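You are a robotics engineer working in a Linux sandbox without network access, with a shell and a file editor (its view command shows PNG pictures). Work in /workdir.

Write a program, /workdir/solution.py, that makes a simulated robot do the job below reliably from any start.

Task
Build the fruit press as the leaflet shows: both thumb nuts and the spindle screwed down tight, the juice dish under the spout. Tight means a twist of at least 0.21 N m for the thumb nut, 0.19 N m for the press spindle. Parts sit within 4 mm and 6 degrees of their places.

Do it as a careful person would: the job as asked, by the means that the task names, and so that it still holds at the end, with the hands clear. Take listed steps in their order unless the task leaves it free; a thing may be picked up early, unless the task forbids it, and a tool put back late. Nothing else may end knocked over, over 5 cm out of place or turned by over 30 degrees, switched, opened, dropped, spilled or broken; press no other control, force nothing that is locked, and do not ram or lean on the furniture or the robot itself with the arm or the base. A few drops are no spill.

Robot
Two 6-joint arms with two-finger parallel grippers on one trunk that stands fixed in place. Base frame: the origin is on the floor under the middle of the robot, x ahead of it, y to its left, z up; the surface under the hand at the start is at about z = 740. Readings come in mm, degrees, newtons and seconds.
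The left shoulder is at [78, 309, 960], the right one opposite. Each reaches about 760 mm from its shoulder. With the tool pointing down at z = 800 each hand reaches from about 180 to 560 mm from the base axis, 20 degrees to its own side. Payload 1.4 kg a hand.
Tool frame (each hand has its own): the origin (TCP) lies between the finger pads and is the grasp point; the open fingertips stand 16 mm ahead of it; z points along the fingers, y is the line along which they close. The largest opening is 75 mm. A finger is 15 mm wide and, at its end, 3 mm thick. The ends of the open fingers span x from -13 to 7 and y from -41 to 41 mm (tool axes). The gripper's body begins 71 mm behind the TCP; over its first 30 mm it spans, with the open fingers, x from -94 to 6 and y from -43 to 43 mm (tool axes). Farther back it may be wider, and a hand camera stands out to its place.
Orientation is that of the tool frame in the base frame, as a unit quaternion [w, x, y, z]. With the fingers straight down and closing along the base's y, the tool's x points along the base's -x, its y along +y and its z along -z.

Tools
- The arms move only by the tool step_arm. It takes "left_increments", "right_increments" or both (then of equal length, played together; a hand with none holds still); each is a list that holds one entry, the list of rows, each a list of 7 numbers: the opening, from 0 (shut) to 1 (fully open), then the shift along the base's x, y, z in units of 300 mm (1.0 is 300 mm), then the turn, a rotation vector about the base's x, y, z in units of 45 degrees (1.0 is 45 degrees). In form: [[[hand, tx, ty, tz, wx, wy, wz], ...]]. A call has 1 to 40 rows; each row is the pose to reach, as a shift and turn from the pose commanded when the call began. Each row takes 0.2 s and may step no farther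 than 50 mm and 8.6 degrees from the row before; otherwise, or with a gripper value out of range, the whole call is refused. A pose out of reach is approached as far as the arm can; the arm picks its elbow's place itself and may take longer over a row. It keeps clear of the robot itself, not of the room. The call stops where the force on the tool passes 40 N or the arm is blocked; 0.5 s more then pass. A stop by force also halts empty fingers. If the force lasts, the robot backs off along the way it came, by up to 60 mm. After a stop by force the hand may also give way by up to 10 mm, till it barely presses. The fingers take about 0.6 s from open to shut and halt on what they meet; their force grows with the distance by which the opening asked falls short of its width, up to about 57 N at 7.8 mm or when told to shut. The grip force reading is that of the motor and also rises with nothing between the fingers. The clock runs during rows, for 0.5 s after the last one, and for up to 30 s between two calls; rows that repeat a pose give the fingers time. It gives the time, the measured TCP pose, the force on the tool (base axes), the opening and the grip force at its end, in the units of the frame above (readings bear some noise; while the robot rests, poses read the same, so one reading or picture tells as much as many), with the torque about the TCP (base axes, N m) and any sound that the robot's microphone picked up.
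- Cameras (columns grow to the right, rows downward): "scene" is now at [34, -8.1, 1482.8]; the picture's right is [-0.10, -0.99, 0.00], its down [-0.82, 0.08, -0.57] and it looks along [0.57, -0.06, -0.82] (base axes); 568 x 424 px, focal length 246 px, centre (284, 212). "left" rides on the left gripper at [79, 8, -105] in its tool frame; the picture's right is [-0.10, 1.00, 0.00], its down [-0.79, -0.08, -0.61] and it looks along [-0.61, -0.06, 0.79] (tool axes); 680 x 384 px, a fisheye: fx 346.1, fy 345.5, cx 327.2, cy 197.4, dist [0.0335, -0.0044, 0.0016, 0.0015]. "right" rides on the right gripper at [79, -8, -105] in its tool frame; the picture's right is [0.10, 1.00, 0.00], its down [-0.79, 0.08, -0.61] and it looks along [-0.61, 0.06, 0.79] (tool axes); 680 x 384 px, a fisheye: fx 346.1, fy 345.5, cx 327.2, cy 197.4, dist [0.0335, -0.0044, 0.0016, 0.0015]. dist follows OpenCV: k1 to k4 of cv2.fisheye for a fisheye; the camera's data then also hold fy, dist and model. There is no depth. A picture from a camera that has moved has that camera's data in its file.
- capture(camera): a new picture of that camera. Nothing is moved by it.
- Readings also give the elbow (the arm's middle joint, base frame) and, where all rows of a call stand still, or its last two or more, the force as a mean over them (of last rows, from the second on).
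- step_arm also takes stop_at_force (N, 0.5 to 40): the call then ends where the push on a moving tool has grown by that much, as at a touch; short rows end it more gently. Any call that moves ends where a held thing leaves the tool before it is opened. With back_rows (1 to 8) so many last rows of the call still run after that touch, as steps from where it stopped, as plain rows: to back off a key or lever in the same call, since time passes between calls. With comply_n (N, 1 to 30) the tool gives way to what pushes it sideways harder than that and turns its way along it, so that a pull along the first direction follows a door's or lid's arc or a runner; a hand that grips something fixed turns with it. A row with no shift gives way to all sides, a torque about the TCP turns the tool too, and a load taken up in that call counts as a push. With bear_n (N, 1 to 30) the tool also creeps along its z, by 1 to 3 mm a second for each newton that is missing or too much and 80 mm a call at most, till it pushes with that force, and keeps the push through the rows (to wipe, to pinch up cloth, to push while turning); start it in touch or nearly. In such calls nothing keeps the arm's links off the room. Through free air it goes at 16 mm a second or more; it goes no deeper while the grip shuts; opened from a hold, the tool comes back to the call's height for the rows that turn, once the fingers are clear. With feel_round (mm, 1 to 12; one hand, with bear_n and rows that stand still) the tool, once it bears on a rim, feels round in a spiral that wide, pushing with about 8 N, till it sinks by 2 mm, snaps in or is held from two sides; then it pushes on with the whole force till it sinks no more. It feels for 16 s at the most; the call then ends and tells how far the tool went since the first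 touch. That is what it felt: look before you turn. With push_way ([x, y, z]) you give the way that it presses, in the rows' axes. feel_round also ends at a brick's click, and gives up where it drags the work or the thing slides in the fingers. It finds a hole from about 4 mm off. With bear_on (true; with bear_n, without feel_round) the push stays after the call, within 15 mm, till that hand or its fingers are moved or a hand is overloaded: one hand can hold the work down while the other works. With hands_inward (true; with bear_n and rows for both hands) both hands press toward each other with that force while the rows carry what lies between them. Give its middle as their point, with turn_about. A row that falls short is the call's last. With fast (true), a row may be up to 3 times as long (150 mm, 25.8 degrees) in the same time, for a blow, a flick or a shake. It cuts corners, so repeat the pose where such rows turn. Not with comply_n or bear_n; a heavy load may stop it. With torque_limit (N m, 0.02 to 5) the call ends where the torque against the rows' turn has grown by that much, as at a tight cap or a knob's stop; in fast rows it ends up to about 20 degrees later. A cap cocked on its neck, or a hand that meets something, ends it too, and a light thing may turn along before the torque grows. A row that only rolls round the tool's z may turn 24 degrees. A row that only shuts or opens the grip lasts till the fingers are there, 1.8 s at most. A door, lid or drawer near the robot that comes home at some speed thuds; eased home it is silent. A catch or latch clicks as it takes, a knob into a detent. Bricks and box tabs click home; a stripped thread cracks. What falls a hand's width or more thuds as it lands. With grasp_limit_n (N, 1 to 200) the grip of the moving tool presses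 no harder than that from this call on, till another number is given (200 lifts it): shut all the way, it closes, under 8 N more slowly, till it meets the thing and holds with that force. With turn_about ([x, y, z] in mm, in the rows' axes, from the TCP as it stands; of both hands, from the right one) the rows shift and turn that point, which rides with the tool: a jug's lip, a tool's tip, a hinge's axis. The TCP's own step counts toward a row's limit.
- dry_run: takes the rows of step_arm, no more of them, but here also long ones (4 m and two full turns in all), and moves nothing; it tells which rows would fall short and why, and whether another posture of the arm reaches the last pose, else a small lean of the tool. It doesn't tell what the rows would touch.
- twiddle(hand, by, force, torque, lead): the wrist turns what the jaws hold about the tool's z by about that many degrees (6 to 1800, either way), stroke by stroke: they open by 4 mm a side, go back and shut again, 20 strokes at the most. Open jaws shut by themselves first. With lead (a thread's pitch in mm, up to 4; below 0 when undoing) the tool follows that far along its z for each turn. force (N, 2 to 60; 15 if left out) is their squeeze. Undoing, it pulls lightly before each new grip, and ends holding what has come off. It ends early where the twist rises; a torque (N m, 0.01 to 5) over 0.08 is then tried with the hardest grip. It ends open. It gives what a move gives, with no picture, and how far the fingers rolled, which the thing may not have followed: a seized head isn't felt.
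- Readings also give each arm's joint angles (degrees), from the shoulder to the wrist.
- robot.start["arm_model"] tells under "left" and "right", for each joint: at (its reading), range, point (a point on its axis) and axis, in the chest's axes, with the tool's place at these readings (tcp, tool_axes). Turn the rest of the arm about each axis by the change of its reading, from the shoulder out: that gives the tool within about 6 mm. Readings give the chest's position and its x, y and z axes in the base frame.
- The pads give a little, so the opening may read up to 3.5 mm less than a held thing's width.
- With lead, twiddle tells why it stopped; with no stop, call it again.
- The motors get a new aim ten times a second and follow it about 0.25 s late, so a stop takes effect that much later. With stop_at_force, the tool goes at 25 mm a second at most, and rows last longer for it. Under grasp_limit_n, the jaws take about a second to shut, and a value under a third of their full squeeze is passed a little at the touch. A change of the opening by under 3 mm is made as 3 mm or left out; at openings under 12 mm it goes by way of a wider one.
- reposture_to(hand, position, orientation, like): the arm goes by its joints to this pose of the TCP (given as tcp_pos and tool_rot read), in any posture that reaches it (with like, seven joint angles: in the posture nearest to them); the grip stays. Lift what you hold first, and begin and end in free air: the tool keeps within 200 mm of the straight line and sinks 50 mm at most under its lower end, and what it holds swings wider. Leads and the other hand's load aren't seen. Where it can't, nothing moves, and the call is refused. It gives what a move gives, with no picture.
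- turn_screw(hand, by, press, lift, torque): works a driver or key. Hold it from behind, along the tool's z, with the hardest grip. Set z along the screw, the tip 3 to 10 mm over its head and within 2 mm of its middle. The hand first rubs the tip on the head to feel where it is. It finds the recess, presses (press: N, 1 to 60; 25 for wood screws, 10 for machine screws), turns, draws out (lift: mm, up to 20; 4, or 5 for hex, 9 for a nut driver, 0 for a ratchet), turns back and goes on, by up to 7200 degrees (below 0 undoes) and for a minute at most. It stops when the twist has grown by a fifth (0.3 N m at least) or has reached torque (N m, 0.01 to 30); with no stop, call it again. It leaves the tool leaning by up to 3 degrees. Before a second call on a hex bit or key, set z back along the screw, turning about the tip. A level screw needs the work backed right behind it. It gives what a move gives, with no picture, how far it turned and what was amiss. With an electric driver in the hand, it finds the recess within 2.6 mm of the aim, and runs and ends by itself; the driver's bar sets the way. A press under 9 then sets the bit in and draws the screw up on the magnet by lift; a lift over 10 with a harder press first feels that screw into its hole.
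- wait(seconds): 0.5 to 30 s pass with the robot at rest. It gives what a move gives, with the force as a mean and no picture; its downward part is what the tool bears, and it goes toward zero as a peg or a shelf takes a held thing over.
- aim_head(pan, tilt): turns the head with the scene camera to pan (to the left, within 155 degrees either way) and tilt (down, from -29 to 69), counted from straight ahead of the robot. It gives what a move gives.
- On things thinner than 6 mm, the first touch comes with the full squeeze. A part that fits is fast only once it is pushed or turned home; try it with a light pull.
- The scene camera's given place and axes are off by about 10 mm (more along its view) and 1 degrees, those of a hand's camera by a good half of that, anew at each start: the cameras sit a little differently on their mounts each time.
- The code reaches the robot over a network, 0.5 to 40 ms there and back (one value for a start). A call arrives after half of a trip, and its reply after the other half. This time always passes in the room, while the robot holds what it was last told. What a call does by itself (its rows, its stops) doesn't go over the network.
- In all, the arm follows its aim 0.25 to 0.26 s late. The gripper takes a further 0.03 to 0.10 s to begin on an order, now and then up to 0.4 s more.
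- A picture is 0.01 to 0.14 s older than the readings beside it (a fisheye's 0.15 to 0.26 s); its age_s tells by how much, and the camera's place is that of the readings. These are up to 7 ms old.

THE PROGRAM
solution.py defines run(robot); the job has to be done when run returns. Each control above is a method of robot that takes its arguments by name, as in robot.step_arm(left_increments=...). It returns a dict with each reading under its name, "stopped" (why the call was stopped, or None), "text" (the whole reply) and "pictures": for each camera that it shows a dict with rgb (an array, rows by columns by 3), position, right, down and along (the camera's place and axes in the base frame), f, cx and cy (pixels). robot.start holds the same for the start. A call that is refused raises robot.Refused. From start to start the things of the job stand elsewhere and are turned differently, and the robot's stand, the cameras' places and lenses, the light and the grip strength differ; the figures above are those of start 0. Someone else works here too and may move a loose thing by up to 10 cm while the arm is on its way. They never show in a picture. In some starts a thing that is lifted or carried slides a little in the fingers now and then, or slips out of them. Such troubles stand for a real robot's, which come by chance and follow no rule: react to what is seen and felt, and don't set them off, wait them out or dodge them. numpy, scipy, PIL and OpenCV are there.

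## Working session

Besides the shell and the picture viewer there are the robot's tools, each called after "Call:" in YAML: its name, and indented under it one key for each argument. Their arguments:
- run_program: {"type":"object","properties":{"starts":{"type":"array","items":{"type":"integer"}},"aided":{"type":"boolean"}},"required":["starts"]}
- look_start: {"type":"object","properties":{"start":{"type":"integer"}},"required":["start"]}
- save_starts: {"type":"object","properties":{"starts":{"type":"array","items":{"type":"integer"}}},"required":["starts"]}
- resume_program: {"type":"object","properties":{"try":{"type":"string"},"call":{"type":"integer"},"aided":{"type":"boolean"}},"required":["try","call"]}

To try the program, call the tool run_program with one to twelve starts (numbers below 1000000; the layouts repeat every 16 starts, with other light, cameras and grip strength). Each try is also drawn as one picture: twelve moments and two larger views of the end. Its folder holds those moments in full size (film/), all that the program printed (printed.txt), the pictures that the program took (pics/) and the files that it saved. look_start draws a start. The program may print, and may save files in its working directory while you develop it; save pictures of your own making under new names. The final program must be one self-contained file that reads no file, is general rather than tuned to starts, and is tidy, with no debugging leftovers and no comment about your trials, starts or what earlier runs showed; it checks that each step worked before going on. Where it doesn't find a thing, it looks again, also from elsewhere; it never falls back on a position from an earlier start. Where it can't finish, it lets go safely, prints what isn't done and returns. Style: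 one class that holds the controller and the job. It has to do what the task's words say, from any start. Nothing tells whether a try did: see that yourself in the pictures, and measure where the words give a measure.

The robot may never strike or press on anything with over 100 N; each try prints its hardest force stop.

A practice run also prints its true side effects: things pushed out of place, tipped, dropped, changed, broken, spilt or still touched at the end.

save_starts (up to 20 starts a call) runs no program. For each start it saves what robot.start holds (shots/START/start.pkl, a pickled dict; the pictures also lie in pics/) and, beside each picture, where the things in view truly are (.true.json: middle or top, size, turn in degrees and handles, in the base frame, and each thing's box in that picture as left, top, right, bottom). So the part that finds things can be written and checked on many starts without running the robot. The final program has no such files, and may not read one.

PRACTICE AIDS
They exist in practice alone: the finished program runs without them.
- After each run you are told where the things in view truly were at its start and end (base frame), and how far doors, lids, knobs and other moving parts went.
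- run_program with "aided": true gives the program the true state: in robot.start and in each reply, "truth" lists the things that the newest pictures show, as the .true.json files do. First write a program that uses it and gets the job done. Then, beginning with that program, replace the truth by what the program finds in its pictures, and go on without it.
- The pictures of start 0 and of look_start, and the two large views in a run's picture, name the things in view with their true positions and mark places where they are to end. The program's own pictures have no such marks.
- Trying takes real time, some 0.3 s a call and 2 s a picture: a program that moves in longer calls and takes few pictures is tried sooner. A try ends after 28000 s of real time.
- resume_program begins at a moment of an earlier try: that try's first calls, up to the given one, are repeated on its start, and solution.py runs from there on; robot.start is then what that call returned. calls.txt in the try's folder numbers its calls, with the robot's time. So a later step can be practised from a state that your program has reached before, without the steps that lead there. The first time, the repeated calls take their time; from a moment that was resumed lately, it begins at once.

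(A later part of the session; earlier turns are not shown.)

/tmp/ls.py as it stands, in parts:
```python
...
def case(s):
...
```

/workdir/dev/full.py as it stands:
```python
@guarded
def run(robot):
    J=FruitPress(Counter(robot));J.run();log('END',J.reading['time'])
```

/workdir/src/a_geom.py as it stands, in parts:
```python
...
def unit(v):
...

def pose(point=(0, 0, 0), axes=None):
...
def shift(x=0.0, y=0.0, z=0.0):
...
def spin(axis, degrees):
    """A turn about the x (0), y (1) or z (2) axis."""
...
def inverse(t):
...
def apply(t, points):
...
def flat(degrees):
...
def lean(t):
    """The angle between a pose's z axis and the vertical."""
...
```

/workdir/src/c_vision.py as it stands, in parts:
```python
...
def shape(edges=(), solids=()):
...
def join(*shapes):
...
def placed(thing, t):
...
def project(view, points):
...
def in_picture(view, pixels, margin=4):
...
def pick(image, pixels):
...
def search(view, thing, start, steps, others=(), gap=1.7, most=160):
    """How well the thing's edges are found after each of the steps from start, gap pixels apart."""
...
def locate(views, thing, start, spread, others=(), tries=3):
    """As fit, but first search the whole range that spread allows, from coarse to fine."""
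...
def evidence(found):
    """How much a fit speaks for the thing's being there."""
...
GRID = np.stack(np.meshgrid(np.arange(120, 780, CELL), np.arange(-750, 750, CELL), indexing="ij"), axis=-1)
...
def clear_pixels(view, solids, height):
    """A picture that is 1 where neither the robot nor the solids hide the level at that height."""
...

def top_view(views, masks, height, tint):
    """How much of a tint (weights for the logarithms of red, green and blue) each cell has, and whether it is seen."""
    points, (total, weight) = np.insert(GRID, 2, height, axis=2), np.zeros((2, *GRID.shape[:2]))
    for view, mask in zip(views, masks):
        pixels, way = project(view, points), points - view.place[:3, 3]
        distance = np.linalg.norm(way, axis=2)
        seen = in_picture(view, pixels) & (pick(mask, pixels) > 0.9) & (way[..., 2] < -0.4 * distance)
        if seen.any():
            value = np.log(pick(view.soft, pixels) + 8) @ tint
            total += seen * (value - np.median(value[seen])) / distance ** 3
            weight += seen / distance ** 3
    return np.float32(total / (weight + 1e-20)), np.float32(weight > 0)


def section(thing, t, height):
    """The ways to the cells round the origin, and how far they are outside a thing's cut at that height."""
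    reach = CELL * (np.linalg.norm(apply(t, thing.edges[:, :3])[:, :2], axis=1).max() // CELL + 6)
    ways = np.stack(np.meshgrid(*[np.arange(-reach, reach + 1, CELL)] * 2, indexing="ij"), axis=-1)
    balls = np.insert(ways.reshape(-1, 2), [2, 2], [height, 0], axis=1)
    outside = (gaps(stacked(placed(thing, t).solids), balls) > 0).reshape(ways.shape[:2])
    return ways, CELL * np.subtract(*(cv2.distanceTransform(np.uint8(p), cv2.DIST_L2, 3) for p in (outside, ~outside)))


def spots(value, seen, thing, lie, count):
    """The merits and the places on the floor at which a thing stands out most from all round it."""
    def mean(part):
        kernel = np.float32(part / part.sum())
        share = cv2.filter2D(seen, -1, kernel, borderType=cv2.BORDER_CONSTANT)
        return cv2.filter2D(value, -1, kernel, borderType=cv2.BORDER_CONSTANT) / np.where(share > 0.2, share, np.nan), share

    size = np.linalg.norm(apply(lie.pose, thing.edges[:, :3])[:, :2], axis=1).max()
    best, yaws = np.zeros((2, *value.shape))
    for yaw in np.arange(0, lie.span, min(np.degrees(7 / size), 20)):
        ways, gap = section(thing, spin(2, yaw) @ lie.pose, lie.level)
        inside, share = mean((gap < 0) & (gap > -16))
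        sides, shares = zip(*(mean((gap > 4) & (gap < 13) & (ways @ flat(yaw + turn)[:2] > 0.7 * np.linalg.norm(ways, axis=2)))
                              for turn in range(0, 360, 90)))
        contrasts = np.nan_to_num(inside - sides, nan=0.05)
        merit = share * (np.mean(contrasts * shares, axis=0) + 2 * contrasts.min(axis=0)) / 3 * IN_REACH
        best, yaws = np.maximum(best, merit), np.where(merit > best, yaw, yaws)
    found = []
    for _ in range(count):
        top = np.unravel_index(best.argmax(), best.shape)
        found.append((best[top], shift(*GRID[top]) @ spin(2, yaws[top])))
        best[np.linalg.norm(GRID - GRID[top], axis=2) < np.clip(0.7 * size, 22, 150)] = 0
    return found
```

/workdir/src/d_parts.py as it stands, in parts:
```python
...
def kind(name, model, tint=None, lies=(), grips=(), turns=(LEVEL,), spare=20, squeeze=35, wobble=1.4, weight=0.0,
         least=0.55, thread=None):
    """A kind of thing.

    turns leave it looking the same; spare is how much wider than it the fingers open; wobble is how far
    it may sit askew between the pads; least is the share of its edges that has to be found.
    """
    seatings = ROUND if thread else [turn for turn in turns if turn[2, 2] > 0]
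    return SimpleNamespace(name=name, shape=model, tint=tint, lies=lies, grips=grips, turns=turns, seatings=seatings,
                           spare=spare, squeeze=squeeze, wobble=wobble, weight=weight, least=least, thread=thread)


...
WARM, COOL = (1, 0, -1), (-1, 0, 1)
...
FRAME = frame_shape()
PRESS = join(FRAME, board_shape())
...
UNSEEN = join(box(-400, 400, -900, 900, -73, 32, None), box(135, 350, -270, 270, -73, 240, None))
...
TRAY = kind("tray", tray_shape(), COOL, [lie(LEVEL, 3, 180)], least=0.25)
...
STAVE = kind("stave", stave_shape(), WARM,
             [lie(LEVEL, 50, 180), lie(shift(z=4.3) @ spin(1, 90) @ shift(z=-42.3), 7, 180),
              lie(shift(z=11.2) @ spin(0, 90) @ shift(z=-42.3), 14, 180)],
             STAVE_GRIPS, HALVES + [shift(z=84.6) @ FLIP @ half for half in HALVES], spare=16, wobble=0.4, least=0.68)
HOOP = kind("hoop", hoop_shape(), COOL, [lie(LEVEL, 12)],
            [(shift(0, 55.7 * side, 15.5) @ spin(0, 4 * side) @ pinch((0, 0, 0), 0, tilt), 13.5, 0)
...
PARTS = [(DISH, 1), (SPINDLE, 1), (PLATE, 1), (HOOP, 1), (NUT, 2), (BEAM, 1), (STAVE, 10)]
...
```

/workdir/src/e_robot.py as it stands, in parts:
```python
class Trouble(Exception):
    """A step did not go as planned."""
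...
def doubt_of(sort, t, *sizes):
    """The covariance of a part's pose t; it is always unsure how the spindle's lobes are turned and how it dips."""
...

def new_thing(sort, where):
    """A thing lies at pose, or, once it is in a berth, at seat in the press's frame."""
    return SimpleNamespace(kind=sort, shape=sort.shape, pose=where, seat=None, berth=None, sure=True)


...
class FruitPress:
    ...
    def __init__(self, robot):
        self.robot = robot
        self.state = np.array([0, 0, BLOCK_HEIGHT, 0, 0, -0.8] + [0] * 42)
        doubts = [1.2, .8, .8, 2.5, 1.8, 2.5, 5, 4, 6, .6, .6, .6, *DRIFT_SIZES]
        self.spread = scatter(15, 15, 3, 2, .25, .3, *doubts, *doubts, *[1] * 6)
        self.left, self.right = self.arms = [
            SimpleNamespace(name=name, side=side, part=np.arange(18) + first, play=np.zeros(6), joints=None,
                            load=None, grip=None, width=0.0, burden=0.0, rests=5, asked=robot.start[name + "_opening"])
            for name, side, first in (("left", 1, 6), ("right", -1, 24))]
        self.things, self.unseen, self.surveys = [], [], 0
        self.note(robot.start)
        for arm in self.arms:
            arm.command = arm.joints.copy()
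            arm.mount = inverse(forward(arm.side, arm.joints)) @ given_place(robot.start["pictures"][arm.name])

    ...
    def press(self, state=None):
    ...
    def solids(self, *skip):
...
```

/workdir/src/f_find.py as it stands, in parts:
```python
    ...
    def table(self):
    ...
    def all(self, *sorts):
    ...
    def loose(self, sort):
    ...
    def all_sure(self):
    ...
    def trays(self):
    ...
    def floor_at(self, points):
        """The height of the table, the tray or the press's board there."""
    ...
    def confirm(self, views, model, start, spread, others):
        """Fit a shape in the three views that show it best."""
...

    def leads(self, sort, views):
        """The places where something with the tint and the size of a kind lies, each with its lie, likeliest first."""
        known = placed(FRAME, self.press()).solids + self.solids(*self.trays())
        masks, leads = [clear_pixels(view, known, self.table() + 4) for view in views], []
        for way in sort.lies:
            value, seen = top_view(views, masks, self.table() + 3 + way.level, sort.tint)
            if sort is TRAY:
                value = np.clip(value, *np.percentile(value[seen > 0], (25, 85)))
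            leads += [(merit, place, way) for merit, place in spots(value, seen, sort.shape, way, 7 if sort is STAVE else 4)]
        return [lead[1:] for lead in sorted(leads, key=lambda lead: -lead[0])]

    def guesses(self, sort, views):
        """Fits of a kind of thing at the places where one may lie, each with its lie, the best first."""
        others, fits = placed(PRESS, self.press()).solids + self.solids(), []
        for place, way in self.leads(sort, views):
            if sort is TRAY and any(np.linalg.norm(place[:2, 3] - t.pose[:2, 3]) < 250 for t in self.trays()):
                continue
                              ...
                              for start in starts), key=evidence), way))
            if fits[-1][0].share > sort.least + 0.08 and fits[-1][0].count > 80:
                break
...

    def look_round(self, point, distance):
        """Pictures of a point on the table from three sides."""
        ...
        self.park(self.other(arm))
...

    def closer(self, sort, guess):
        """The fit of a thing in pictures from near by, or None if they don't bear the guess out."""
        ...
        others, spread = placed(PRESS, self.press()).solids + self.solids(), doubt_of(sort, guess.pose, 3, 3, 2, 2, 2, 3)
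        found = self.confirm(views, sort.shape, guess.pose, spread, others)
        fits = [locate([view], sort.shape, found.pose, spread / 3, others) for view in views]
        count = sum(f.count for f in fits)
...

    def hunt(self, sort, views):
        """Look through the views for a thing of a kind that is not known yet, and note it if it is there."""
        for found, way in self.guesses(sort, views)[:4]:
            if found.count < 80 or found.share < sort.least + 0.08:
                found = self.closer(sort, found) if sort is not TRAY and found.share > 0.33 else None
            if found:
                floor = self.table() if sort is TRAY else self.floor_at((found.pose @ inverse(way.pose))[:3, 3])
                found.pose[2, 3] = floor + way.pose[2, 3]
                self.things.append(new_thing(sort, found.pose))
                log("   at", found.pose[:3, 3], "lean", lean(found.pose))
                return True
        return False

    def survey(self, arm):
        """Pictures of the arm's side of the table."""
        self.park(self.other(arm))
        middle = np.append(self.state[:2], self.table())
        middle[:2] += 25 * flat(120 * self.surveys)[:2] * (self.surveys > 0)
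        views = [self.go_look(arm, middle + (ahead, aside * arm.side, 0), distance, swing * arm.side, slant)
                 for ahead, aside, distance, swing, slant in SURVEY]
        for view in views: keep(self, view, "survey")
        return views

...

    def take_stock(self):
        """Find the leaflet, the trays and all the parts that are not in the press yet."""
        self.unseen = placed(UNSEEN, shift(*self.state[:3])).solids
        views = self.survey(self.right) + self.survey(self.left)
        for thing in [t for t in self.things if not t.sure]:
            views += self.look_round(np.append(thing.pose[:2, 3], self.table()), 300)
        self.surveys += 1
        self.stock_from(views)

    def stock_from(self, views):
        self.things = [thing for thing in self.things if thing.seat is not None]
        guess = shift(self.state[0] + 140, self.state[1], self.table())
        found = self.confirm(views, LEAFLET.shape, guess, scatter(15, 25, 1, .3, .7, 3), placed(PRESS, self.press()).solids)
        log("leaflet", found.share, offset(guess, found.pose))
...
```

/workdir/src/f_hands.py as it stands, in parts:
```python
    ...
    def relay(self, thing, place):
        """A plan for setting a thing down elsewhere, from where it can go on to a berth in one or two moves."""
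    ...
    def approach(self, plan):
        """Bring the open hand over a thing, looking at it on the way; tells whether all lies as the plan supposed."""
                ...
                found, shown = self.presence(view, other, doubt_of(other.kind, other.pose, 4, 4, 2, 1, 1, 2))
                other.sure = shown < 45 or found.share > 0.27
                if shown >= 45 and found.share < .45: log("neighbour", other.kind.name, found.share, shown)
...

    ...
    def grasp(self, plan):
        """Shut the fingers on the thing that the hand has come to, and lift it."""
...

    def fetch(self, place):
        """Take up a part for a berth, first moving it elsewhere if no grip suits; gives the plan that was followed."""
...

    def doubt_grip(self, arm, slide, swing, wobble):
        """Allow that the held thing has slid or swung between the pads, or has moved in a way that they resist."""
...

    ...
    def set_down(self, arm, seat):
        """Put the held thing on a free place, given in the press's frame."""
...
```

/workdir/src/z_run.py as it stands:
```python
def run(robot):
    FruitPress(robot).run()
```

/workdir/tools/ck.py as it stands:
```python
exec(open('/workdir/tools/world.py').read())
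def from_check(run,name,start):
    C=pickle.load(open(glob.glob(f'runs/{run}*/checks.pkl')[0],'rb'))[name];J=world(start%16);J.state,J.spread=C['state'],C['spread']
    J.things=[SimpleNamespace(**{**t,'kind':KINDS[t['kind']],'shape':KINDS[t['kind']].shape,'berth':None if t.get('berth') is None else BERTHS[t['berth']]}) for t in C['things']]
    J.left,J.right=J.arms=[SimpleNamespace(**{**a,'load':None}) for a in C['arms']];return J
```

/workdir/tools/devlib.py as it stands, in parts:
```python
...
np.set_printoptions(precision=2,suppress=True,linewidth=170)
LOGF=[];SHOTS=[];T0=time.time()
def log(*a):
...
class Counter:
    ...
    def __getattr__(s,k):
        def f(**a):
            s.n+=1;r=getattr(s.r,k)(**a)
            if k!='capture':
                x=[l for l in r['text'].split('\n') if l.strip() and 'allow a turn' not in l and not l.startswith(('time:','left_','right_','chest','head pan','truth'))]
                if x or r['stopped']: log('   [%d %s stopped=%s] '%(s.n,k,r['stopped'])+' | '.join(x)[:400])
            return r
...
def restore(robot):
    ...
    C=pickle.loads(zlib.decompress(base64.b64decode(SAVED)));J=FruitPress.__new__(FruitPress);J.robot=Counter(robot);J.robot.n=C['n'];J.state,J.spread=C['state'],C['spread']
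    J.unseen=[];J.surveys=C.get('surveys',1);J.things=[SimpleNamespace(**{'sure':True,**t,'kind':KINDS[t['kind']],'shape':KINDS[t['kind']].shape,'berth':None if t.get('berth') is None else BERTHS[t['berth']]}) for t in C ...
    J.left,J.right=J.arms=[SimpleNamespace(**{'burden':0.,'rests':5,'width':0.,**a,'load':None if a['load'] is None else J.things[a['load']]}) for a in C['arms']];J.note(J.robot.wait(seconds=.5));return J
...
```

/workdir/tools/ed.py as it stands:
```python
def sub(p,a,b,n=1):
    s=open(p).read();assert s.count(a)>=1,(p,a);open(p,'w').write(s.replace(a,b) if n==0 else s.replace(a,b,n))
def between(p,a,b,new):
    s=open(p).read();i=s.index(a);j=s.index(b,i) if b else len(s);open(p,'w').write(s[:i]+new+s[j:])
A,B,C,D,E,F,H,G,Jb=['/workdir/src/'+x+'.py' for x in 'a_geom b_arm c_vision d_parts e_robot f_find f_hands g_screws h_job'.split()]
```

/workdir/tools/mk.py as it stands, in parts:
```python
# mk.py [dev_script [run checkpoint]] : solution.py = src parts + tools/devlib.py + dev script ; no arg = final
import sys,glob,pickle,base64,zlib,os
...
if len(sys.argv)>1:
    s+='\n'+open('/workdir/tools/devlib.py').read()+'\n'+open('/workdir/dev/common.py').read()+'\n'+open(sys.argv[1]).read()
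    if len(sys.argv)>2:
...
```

View /workdir/view/a.png

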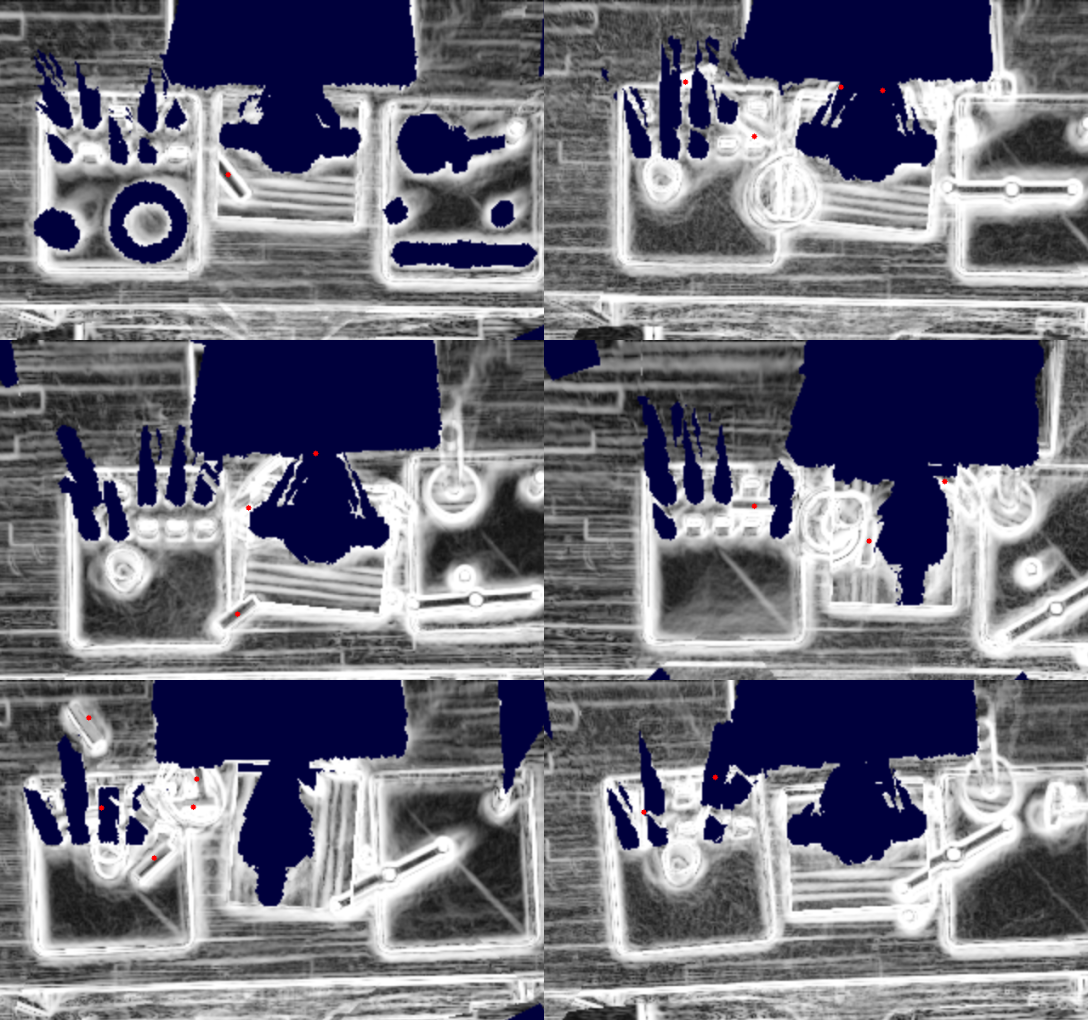

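```bash
cd /workdir && python - <<'E'
exec(open('tools/ed.py').read())
between(C,"def top_view(","def section(",'''def tint_map(tint):
    """A measure of colour: tint holds the weights for the logarithms of red, green and blue."""
    return lambda colours: np.log(colours + 8) @ tint


def plainness(colours):
    """A measure that falls where colours change from cell to cell."""
    slope = np.sqrt(sum(cv2.Sobel(np.log(colours + 8), -1, k, 1 - k) ** 2 for k in (0, 1)).mean(axis=2))
    return -slope / (slope + 0.5)


def top_view(views, masks, heights, measure):
    """A measure of the colours in each cell, and whether the cell is seen."""
    points, (total, weight) = np.dstack([GRID, heights]), np.zeros((2, *GRID.shape[:2]))
    for view, mask in zip(views, masks):
        pixels, way = project(view, points), points - view.place[:3, 3]
        distance = np.linalg.norm(way, axis=2)
        seen = in_picture(view, pixels) & (pick(mask, pixels) > 0.9) & (way[..., 2] < -0.4 * distance)
        if seen.any():
            value = measure(pick(view.soft, pixels))
            total += seen * (value - np.median(value[seen])) / distance ** 3
            weight += seen / distance ** 3
    return np.float32(total / (weight + 1e-20)), np.float32(weight > 0)


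''')
sub(C,'''def spots(value, seen, thing, lie, count):
    """The merits and the places on the floor at which a thing stands out most from all round it."""''',
'''def spots(value, seen, thing, lie, count, bands):
    """The merits and the places on the floor at which a thing stands out most from a ring round it.

    bands tells how far from its outline the inside ends, and where the ring begins and ends.
    """''')
sub(C,"inside, share = mean((gap < 0) & (gap > -16))","inside, share = mean((gap < bands[0]) & (gap > -16))\n        ring = (gap > bands[1]) & (gap < bands[2])")
sub(C,'''        sides, shares = zip(*(mean((gap > 4) & (gap < 13) & (ways @ flat(yaw + turn)[:2] > 0.7 * np.linalg.norm(ways, axis=2)))
                              for turn in range(0, 360, 90)))''','''        sides, shares = zip(*(mean(ring & (unit(ways) @ flat(yaw + turn)[:2] > 0.7)) for turn in range(0, 360, 90)))''')
between(F,"    def leads(","    def guesses(",'''    def leads(self, sort, views):
        """The places where something of the tint and the size of a kind lies, each with its lie, likeliest first."""
        known = placed(FRAME, self.press()).solids + self.solids(*self.trays())
        masks, leads = [clear_pixels(view, known, self.table() + 4) for view in views], []
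        floors = np.full(GRID.shape[:2], self.table()) if sort is TRAY else self.floor_at(GRID)
        searches = [(way, tint_map(sort.tint), (0, 4, 13)) for way in sort.lies]
        for way, measure, bands in searches + [(STAVE.lies[1], plainness, (-4, -4, 4))] * (sort is STAVE):
            value, seen = top_view(views, masks, floors + way.level, measure)
            if sort is TRAY:
                value = np.clip(value, *np.percentile(value[seen > 0], (25, 85)))
            leads += [(merit, place, way) for merit, place in spots(value, seen, sort.shape, way, 5, bands)]
        return [lead[1:] for lead in sorted(leads, key=lambda lead: -lead[0])]

''')
sub(F,'floors = np.full(GRID.shape[:2], self.table()) if','floors = np.full(GRID.shape[:2], self.table() + 3) if')
E
cat > /tmp/ls2.py <<'E'
__name__='x';exec(open('/tmp/ls.py').read())
for s in (40,33,35,37,38,32):
    J,V,tr=case(s);known=placed(FRAME,J.press()).solids+J.solids(*J.trays())
    masks=[clear_pixels(v,known,J.table()+4) for v in V];fl=J.floor_at(GRID)
    for nm,way,me,b in (('edge',STAVE.lies[1],plainness,(-4,-4,4)),('warm',STAVE.lies[1],tint_map(WARM),(0,4,13)),('warmE',STAVE.lies[2],tint_map(WARM),(0,4,13)),('brE',STAVE.lies[2],tint_map((.4,.3,0)),(0,4,13))):
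        v,seen=top_view(V,masks,fl+way.level,me);sp=spots(v,seen,STAVE.shape,way,10,b)
        print(s,nm,' '.join('%.2f%s'%(m,next(('*%d'%k for k,p in enumerate(tr) if np.linalg.norm(t[:2,3]-p)<14),'')) for m,t in sp))
E
python /tmp/ls2.py
```

```text
40 edge 0.42*0 0.25 0.22 0.22 0.22 0.21 0.19 0.19 0.19 0.18
40 warm 0.07 0.06 0.06 0.06 0.05 0.05 0.05 0.05 0.05 0.05
40 warmE 0.08 0.08 0.07 0.06 0.06 0.06 0.05 0.05 0.05 0.05
40 brE 0.19 0.19*0 0.17 0.16 0.15 0.15 0.14 0.13 0.13 0.12
33 edge 0.41 0.40 0.27 0.27 0.27 0.26 0.26 0.25 0.24 0.23
33 warm 0.39 0.37 0.33 0.24 0.21 0.19 0.18*2 0.12 0.12 0.10
33 warmE 0.28 0.25 0.24 0.21 0.14 0.13 0.10 0.09 0.09 0.09
33 brE 0.27 0.20 0.18 0.17*2 0.16 0.14 0.14 0.13 0.12 0.12
35 edge 0.45 0.42 0.30 0.30 0.29 0.26 0.26*1 0.26 0.24 0.23
35 warm 0.41 0.34 0.30 0.30 0.26 0.25 0.13 0.12 0.12*2 0.12
35 warmE 0.26 0.23 0.18 0.13 0.13 0.13 0.11 0.10 0.10 0.10
35 brE 0.16 0.15 0.15*1 0.12 0.12 0.11 0.10 0.10 0.10 0.10
37 edge 0.36 0.34 0.28 0.28*0 0.28 0.27 0.26 0.26 0.26 0.24
37 warm 0.36 0.35 0.32 0.31 0.24*0 0.23 0.23 0.21 0.20 0.20
37 warmE 0.22 0.15 0.15 0.15 0.15 0.13 0.13 0.12 0.10 0.10*0
37 brE 0.24 0.22 0.21 0.19 0.17 0.15 0.15 0.15 0.14 0.14
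38 edge 0.41 0.31 0.31 0.28 0.28 0.27 0.26 0.25 0.24 0.23
38 warm 0.28 0.26 0.24*4 0.21 0.15*1 0.14 0.14 0.13 0.10 0.10*2
38 warmE 0.29 0.23 0.20 0.15 0.14 0.13 0.12 0.11 0.10 0.10
38 brE 0.17 0.16 0.16 0.16 0.15*1 0.14 0.13 0.12 0.12 0.11
32 edge 0.38 0.32 0.31 0.28 0.27 0.27 0.23 0.23 0.20 0.19
32 warm 0.38 0.31 0.26 0.26 0.25 0.17 0.14 0.11 0.09 0.08
32 warmE 0.31 0.29 0.22 0.16 0.15 0.13 0.12 0.12 0.11 0.10
32 brE 0.19 0.15 0.15 0.14 0.12 0.12 0.11 0.11 0.11 0.10
```

```bash
cd /workdir && python - <<'E'
exec(open('tools/ed.py').read())
sub(F,"spots(value, seen, sort.shape, way, 5, bands)]","spots(value, seen, sort.shape, way, 4 if sort is not STAVE else 6, bands)]")
between(F,"    def guesses(","    def look_round(",'''    def guesses(self, sort, views, askew):
        """Fits of a kind of thing at the places where one may lie, each with its lie, the best first.

        With askew, it is supposed to rest partly on a rim or on something else.
        """
        others, fits = placed(PRESS, self.press()).solids + self.solids(), []
        for place, way in self.leads(sort, views):
            if sort is TRAY and any(np.linalg.norm(place[:2, 3] - t.pose[:2, 3]) < 250 for t in self.trays()):
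                continue
            place = shift(z=self.table() if sort is TRAY else self.floor_at(place[:3, 3]) + 7 * askew) @ place
            starts = [place @ spin(2, 360 * k / way.guesses) @ way.pose for k in range(way.guesses)]
            sizes = (6, 6, 1, .2, .2, 1.5) if sort is TRAY else (4, 4, 2, 1.5, 1.5, 3.5 + way.guesses / 4)
            sizes = np.add(sizes, np.multiply(askew, (1, 1, 3, 4, 4, 1)))
            fits.append((max((self.confirm(views, sort.shape, start, doubt_of(sort, start, *sizes), others)
                              for start in starts), key=evidence), way))
            if fits[-1][0].share > sort.least + 0.08 and fits[-1][0].count > 80:
                break
        log("hunt", sort.name, "askew" * askew, " ".join("%.2f/%d" % (f.share, f.count) for f, _ in sorted(fits, key=lambda f: -evidence(f[0]))[:4]))
        return sorted(fits, key=lambda pair: -evidence(pair[0]))

''')
between(F,"    def hunt(","    def survey(",'''    def hunt(self, sort, views):
        """Look through the views for a thing of a kind that is not known yet, and note it if it is there."""
        fits = self.guesses(sort, views, False)
        if sort is not TRAY and not self.plain(sort, fits[0][0]):
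            fits = sorted(fits + self.guesses(sort, views, True), key=lambda pair: -evidence(pair[0]))
        tried = []
        for found, way in fits:
            if len(tried) == 3 or any(np.linalg.norm(found.pose[:3, 3] - point) < 12 for point in tried):
                continue
            tried.append(found.pose[:3, 3])
            if not self.plain(sort, found):
                found = self.closer(sort, found) if sort is not TRAY and found.share > 0.33 else None
            if found:
                floor = self.table() if sort is TRAY else self.floor_at((found.pose @ inverse(way.pose))[:3, 3])
                if found.pose[2, 3] < floor + way.pose[2, 3] + 4:
                    found.pose[2, 3] = floor + way.pose[2, 3]
                self.things.append(new_thing(sort, found.pose))
                log("   at", found.pose[:3, 3], "lean", lean(found.pose))
                return True
        return False

''')
sub(F,"not self.plain(sort, fits[0][0])","not beyond_doubt(sort, fits[0][0])")
sub(F,"if not self.plain(sort, found):","if not beyond_doubt(sort, found):")
sub(F,"if fits[-1][0].share > sort.least + 0.08 and fits[-1][0].count > 80:","if beyond_doubt(sort, fits[-1][0]):")
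sub(E,"def new_thing(",'''def beyond_doubt(sort, found):
    return found.share > sort.least + 0.08 and found.count > 80


def new_thing(''')
between(F,"    def take_stock(","    def stock_from(",'''    def take_stock(self):
        """Find the leaflet, the trays and all the parts that are not in the press yet."""
        self.unseen = placed(UNSEEN, shift(*self.state[:3])).solids
        self.losses += [thing.pose[:2, 3] for thing in self.things if not thing.sure]
        views = self.survey(self.right) + self.survey(self.left)
        for point in self.losses[-2:]:
            views += self.look_round(np.append(point, self.table()) + 30 * flat(120 * self.surveys), 280)
        self.surveys += 1
        self.stock_from(views)
        if all(len(self.all(sort)) >= count for sort, count in PARTS):
            self.losses = []

''')
sub(E,"self.things, self.unseen, self.surveys = [], [], 0","self.things, self.unseen, self.losses, self.surveys = [], [], [], 0")
sub('tools/devlib.py',"J.unseen=[];J.surveys","J.unseen=[];J.losses=[];J.surveys") if 'J.unseen=[];J.surveys' in open('tools/devlib.py').read() else sub('dev/common.py',"J.unseen=[];J.surveys","J.unseen=[];J.losses=[];J.surveys")
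between(H,"    def fetch(self","    def doubt_grip(",'''    def choose(self, place):
        """A plan for the next move towards filling a berth, and whether it leads straight there."""
        things = self.loose(place.kind)
        if not things:
            raise Trouble("no %s is to be seen" % place.kind.name)
        fallen = [[thing] for thing in things if lean(thing.pose) > 30]
        for group in filter(None, [*fallen, [thing for thing in things if lean(thing.pose) <= 30]]):
            plan = self.plan(place, group)
            if plan:
                return plan, True
        for thing in things:
            plan = self.relay(thing, place)
            if plan:
                return plan, False
        things[0].sure = False
        raise Trouble("no grip suits the %s" % place.kind.name)

    def fetch(self, place):
        """Take up a part for a berth, first moving it elsewhere if no grip suits; gives the plan that was followed."""
        for _ in range(6):
            if not self.loose(place.kind) or not self.all_sure():
                self.take_stock()
            plan, direct = self.choose(place)
            log("==", "" if direct else "RELAY", place.kind.name, plan.arm.name, "w", plan.width, "tilt", 180 - lean(plan.grip), "pinch", apply(plan.grip, (0, 0, 8)).round(), "merits", *plan.merits, "at", plan.seat[:2, 3], "t", self.reading["time"])
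            if self.approach(plan):
                self.grasp(plan)
                if direct:
                    return plan
                self.set_down(plan.arm, plan.seat)
        raise Trouble("the %s cannot be taken" % place.kind.name)

''')
sub(H,"other.sure = shown < 45 or found.share > 0.27","other.sure = shown < 45 or found.share > 0.22")
E
grep -n "class Counter" -A12 tools/devlib.py dev/common.py | head -3; cat > /tmp/ls3.py <<'E'
__name__='x';exec(open('/tmp/ls.py').read())
for s in (40,35,37,38,33):
    J,V,tr=case(s);J.closer=lambda sort,g:g if g.share>sort.least else None;LOGF[:]=['']
    t0=time.time()
    for sort,count in PARTS[:-1]:
        while len(J.all(sort))<count and J.hunt(sort,V): pass
    print(s,[(t.kind.name[-5:],round(lean(t.pose))) for t in J.things if t.kind.grips and t.kind is not STAVE],'%.0f s'%(time.time()-t0));n=len(LOGF);t0=time.time()
    k=0
    while k<4 and J.hunt(STAVE,V): k+=1
    print('   ',' | '.join(l[5:] for l in LOGF[n:]),'\n    truth',np.round(tr).tolist(),'found',[apply(t.pose,(0,0,42))[:2].round().tolist() for t in J.things[len(J.things)-k:]],'%.0f s'%(time.time()-t0))
E
python /tmp/ls3.py
```

```text
tools/devlib.py:32:class Counter:
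tools/devlib.py-33-    def __init__(s,r): s.r=r;s.n=0;s.start=r.start;s.Refused=r.Refused
tools/devlib.py-34-    def __getattr__(s,k):
40 [(' dish', 1), ('indle', 92), ('plate', 1), ('hoop', 1), ('b nut', 1), ('b nut', 0), (' beam', 0)] 0 s
    stave  0.89/141 |  [430.92  89.08 760.  ] lean 90.14 | stave  0.46/74 0.44/67 0.42/73 0.40/63 | stave askew 0.54/78 0.51/80 0.47/80 0.44/89 
    truth [[471, 122]] found [[464.0, 115.0]] 21 s
35 [('indle', 66), ('plate', 1), ('b nut', 1), ('b nut', 0), (' beam', 2)] 12 s
    stave  0.85/199 0.48/103 0.41/95 0.27/42 |  [321.89  68.89 756.6 ] lean 86.88 | stave  0.50/97 0.48/103 0.47/102 0.49/76 | stave askew 0.78/133 0.68/98 0.66/100 0.50/121 |  [508.62  53.59 758.29] lean 82.97 | stave  0.50/97 0.48/103 0.47/102 0.49/76 | stave askew 0.68/98 0.66/100 0.50/121 0.52/93 
    truth [[579.0, -33.0], [296.0, 106.0], [484.0, 86.0]] found [[296.0, 102.0], [483.0, 87.0]] 31 s
37 [(' dish', 1), ('indle', 97), ('plate', 1), ('hoop', 1), ('b nut', 1), ('b nut', 5), (' beam', 2)] 31 s
    stave  0.92/165 0.00/0 |  [487.61 109.94 751.3 ] lean 89.48 | stave  0.53/119 0.50/111 0.45/107 0.39/60 | stave askew 0.62/141 0.61/140 0.57/115 0.44/72 
    truth [[487.0, 154.0], [425.0, -48.0], [530.0, -182.0]] found [[489.0, 152.0]] 18 s
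38 [('b nut', 9), ('b nut', 1), (' beam', 3)] 36 s
    stave  0.83/126 0.51/95 0.50/78 0.35/59 |  [487.   221.76 749.31] lean 89.80 | stave  0.92/65 0.74/109 0.58/124 0.59/114 | stave askew 0.91/63 0.73/113 0.65/106 0.57/121 |  [551.75 306.3  749.31] lean 90.36 | stave  0.74/109 0.58/124 0.59/114 0.51/95 | stave askew 0.73/113 0.65/106 0.57/121 0.58/110 |  [558.49 143.16 744.31] lean 90.72 | stave  0.58/124 0.54/118 0.61/72 0.51/95 | stave askew 0.67/152 0.73/113 0.57/121 0.60/84 |  [ 247.2  -221.04  755.62] lean 92.18 
    truth [[554.0, 346.0], [556.0, 183.0], [605.0, 177.0], [714.0, 368.0], [466.0, 252.0]] found [[458.0, 252.0], [546.0, 348.0], [559.0, 185.0], [247.0, -179.0]] 42 s
33 [(' dish', 1), ('indle', 89), ('hoop', 4), ('b nut', 0), ('b nut', 5), (' beam', 2)] 19 s
    stave  0.52/111 0.57/59 0.47/84 0.45/96 | stave askew 0.74/99 0.66/85 0.64/92 0.51/112 |  [250.2  331.96 756.79] lean 90.38 | stave  0.59/123 0.52/111 0.57/59 0.47/84 | stave askew 0.74/146 0.64/92 0.51/112 0.53/95 |  [ 283.26 -299.86  758.65] lean 89.97 | stave  0.52/111 0.57/59 0.59/48 0.47/84 | stave askew 0.64/92 0.64/86 0.51/112 0.53/95 
    truth [[636.0, 275.0], [620.0, -73.0], [540.0, 154.0], [626.0, 0.0]] found [[251.0, 374.0], [282.0, -342.0]] 37 s
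```

```bash
cd /workdir && python - <<'E'
exec(open('tools/ed.py').read())
sub(D,"""    return SimpleNamespace(name=name, shape=model, tint=tint,""","""    return SimpleNamespace(name=name, shape=model, sought=model, tint=tint,""")
sub(D,"""HOOP = kind("hoop",""","""# Any rim or edge of the table looks like a stave's sides, so its ends count threefold in a search.
STAVE.sought = join(STAVE.shape, shape([STAVE.shape.edges[np.abs(STAVE.shape.edges[:, 5]) < 0.5]] * 2))
HOOP = kind("hoop",""")
sub(F,"self.confirm(views, sort.shape, start, doubt_of","self.confirm(views, sort.sought, start, doubt_of")
sub(F,"found = self.confirm(views, sort.shape, guess.pose, spread, others)","found = self.confirm(views, sort.sought, guess.pose, spread, others)")
sub(F,"locate([view], sort.shape, found.pose, spread / 3, others)","locate([view], sort.sought, found.pose, spread / 3, others)")
E
python /tmp/ls3.py | grep -v "^[0-9]"
```

```text
    stave  0.85/204 |  [430.79  89.52 760.  ] lean 90.48 | stave  0.46/96 0.41/91 0.38/109 0.37/73 | stave askew 0.53/143 0.49/99 0.39/88 0.38/95 
    truth [[471, 122]] found [[464.0, 115.0]] 21 s
    stave  0.86/304 0.38/107 0.34/103 0.22/48 |  [320.66  70.02 758.63] lean 90.62 | stave  0.47/103 0.44/117 0.41/103 0.41/93 | stave askew 0.79/201 0.69/96 0.53/107 0.47/106 |  [508.64  53.56 758.32] lean 83.01 | stave  0.44/117 0.41/103 0.41/93 0.38/107 | stave askew 0.69/96 0.53/107 0.48/105 0.47/106 |  [ 304.3  -106.02  761.62] lean 94.84 | stave  0.44/117 0.41/93 0.40/93 0.39/85 | stave askew 0.48/105 0.45/129 0.46/92 0.37/74 
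    truth [[579.0, -33.0], [296.0, 106.0], [484.0, 86.0]] found [[295.0, 103.0], [483.0, 87.0], [310.0, -65.0]] 43 s
    stave  0.86/230 0.00/0 |  [487.79 109.88 751.3 ] lean 88.89 | stave  0.49/166 0.50/152 0.46/166 0.37/56 | stave askew 0.61/124 0.50/161 0.48/172 0.41/88 
    truth [[487.0, 154.0], [425.0, -48.0], [530.0, -182.0]] found [[488.0, 152.0]] 22 s
    stave  0.83/192 0.44/96 0.42/100 0.27/70 |  [487.35 221.82 749.31] lean 89.31 | stave  0.93/93 0.74/154 0.52/128 0.49/100 |  [552.12 306.34 749.31] lean 90.59 | stave  0.77/238 0.74/154 0.52/128 0.49/100 |  [669.47 349.44 744.31] lean 90.64 | stave  0.74/154 0.59/141 0.52/128 0.49/100 | stave askew 0.68/162 0.67/162 0.64/150 0.58/141 |  [558.76 142.94 744.31] lean 90.28 
    truth [[554.0, 346.0], [556.0, 183.0], [605.0, 177.0], [714.0, 368.0], [466.0, 252.0]] found [[458.0, 252.0], [546.0, 348.0], [704.0, 374.0], [559.0, 185.0]] 36 s
    stave  0.48/110 0.45/130 0.45/116 0.51/70 | stave askew 0.73/144 0.69/154 0.65/125 0.54/158 |  [250.26 331.59 756.45] lean 90.43 | stave  0.51/145 0.48/110 0.45/130 0.45/116 | stave askew 0.68/185 0.69/154 0.54/158 0.64/81 |  [ 284.24 -289.9   756.61] lean 91.94 | stave  0.48/110 0.45/130 0.60/49 0.45/116 | stave askew 0.69/154 0.54/158 0.64/88 0.64/81 |  [246.8  167.71 759.59] lean 88.55 | stave  0.48/110 0.44/147 0.45/130 0.60/49 | stave askew 0.54/158 0.64/88 0.64/81 0.53/134 
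    truth [[636.0, 275.0], [620.0, -73.0], [540.0, 154.0], [626.0, 0.0]] found [[251.0, 374.0], [284.0, -332.0], [247.0, 210.0]] 68 s
```

```bash
cd /workdir && python - <<'E'
exec(open('tools/ed.py').read())
sub('tools/devlib.py',"            if k!='capture':\n","            if k!='capture':\n                if r['time']>CAP: raise RuntimeError('dev time cap')\n")
sub('tools/devlib.py',"LOGF=[];","CAP=3000;LOGF=[];")
E
python tools/mk.py dev/full.py && python -m pyflakes solution.py 2>/dev/null | head
```

```text
2091 lines
```

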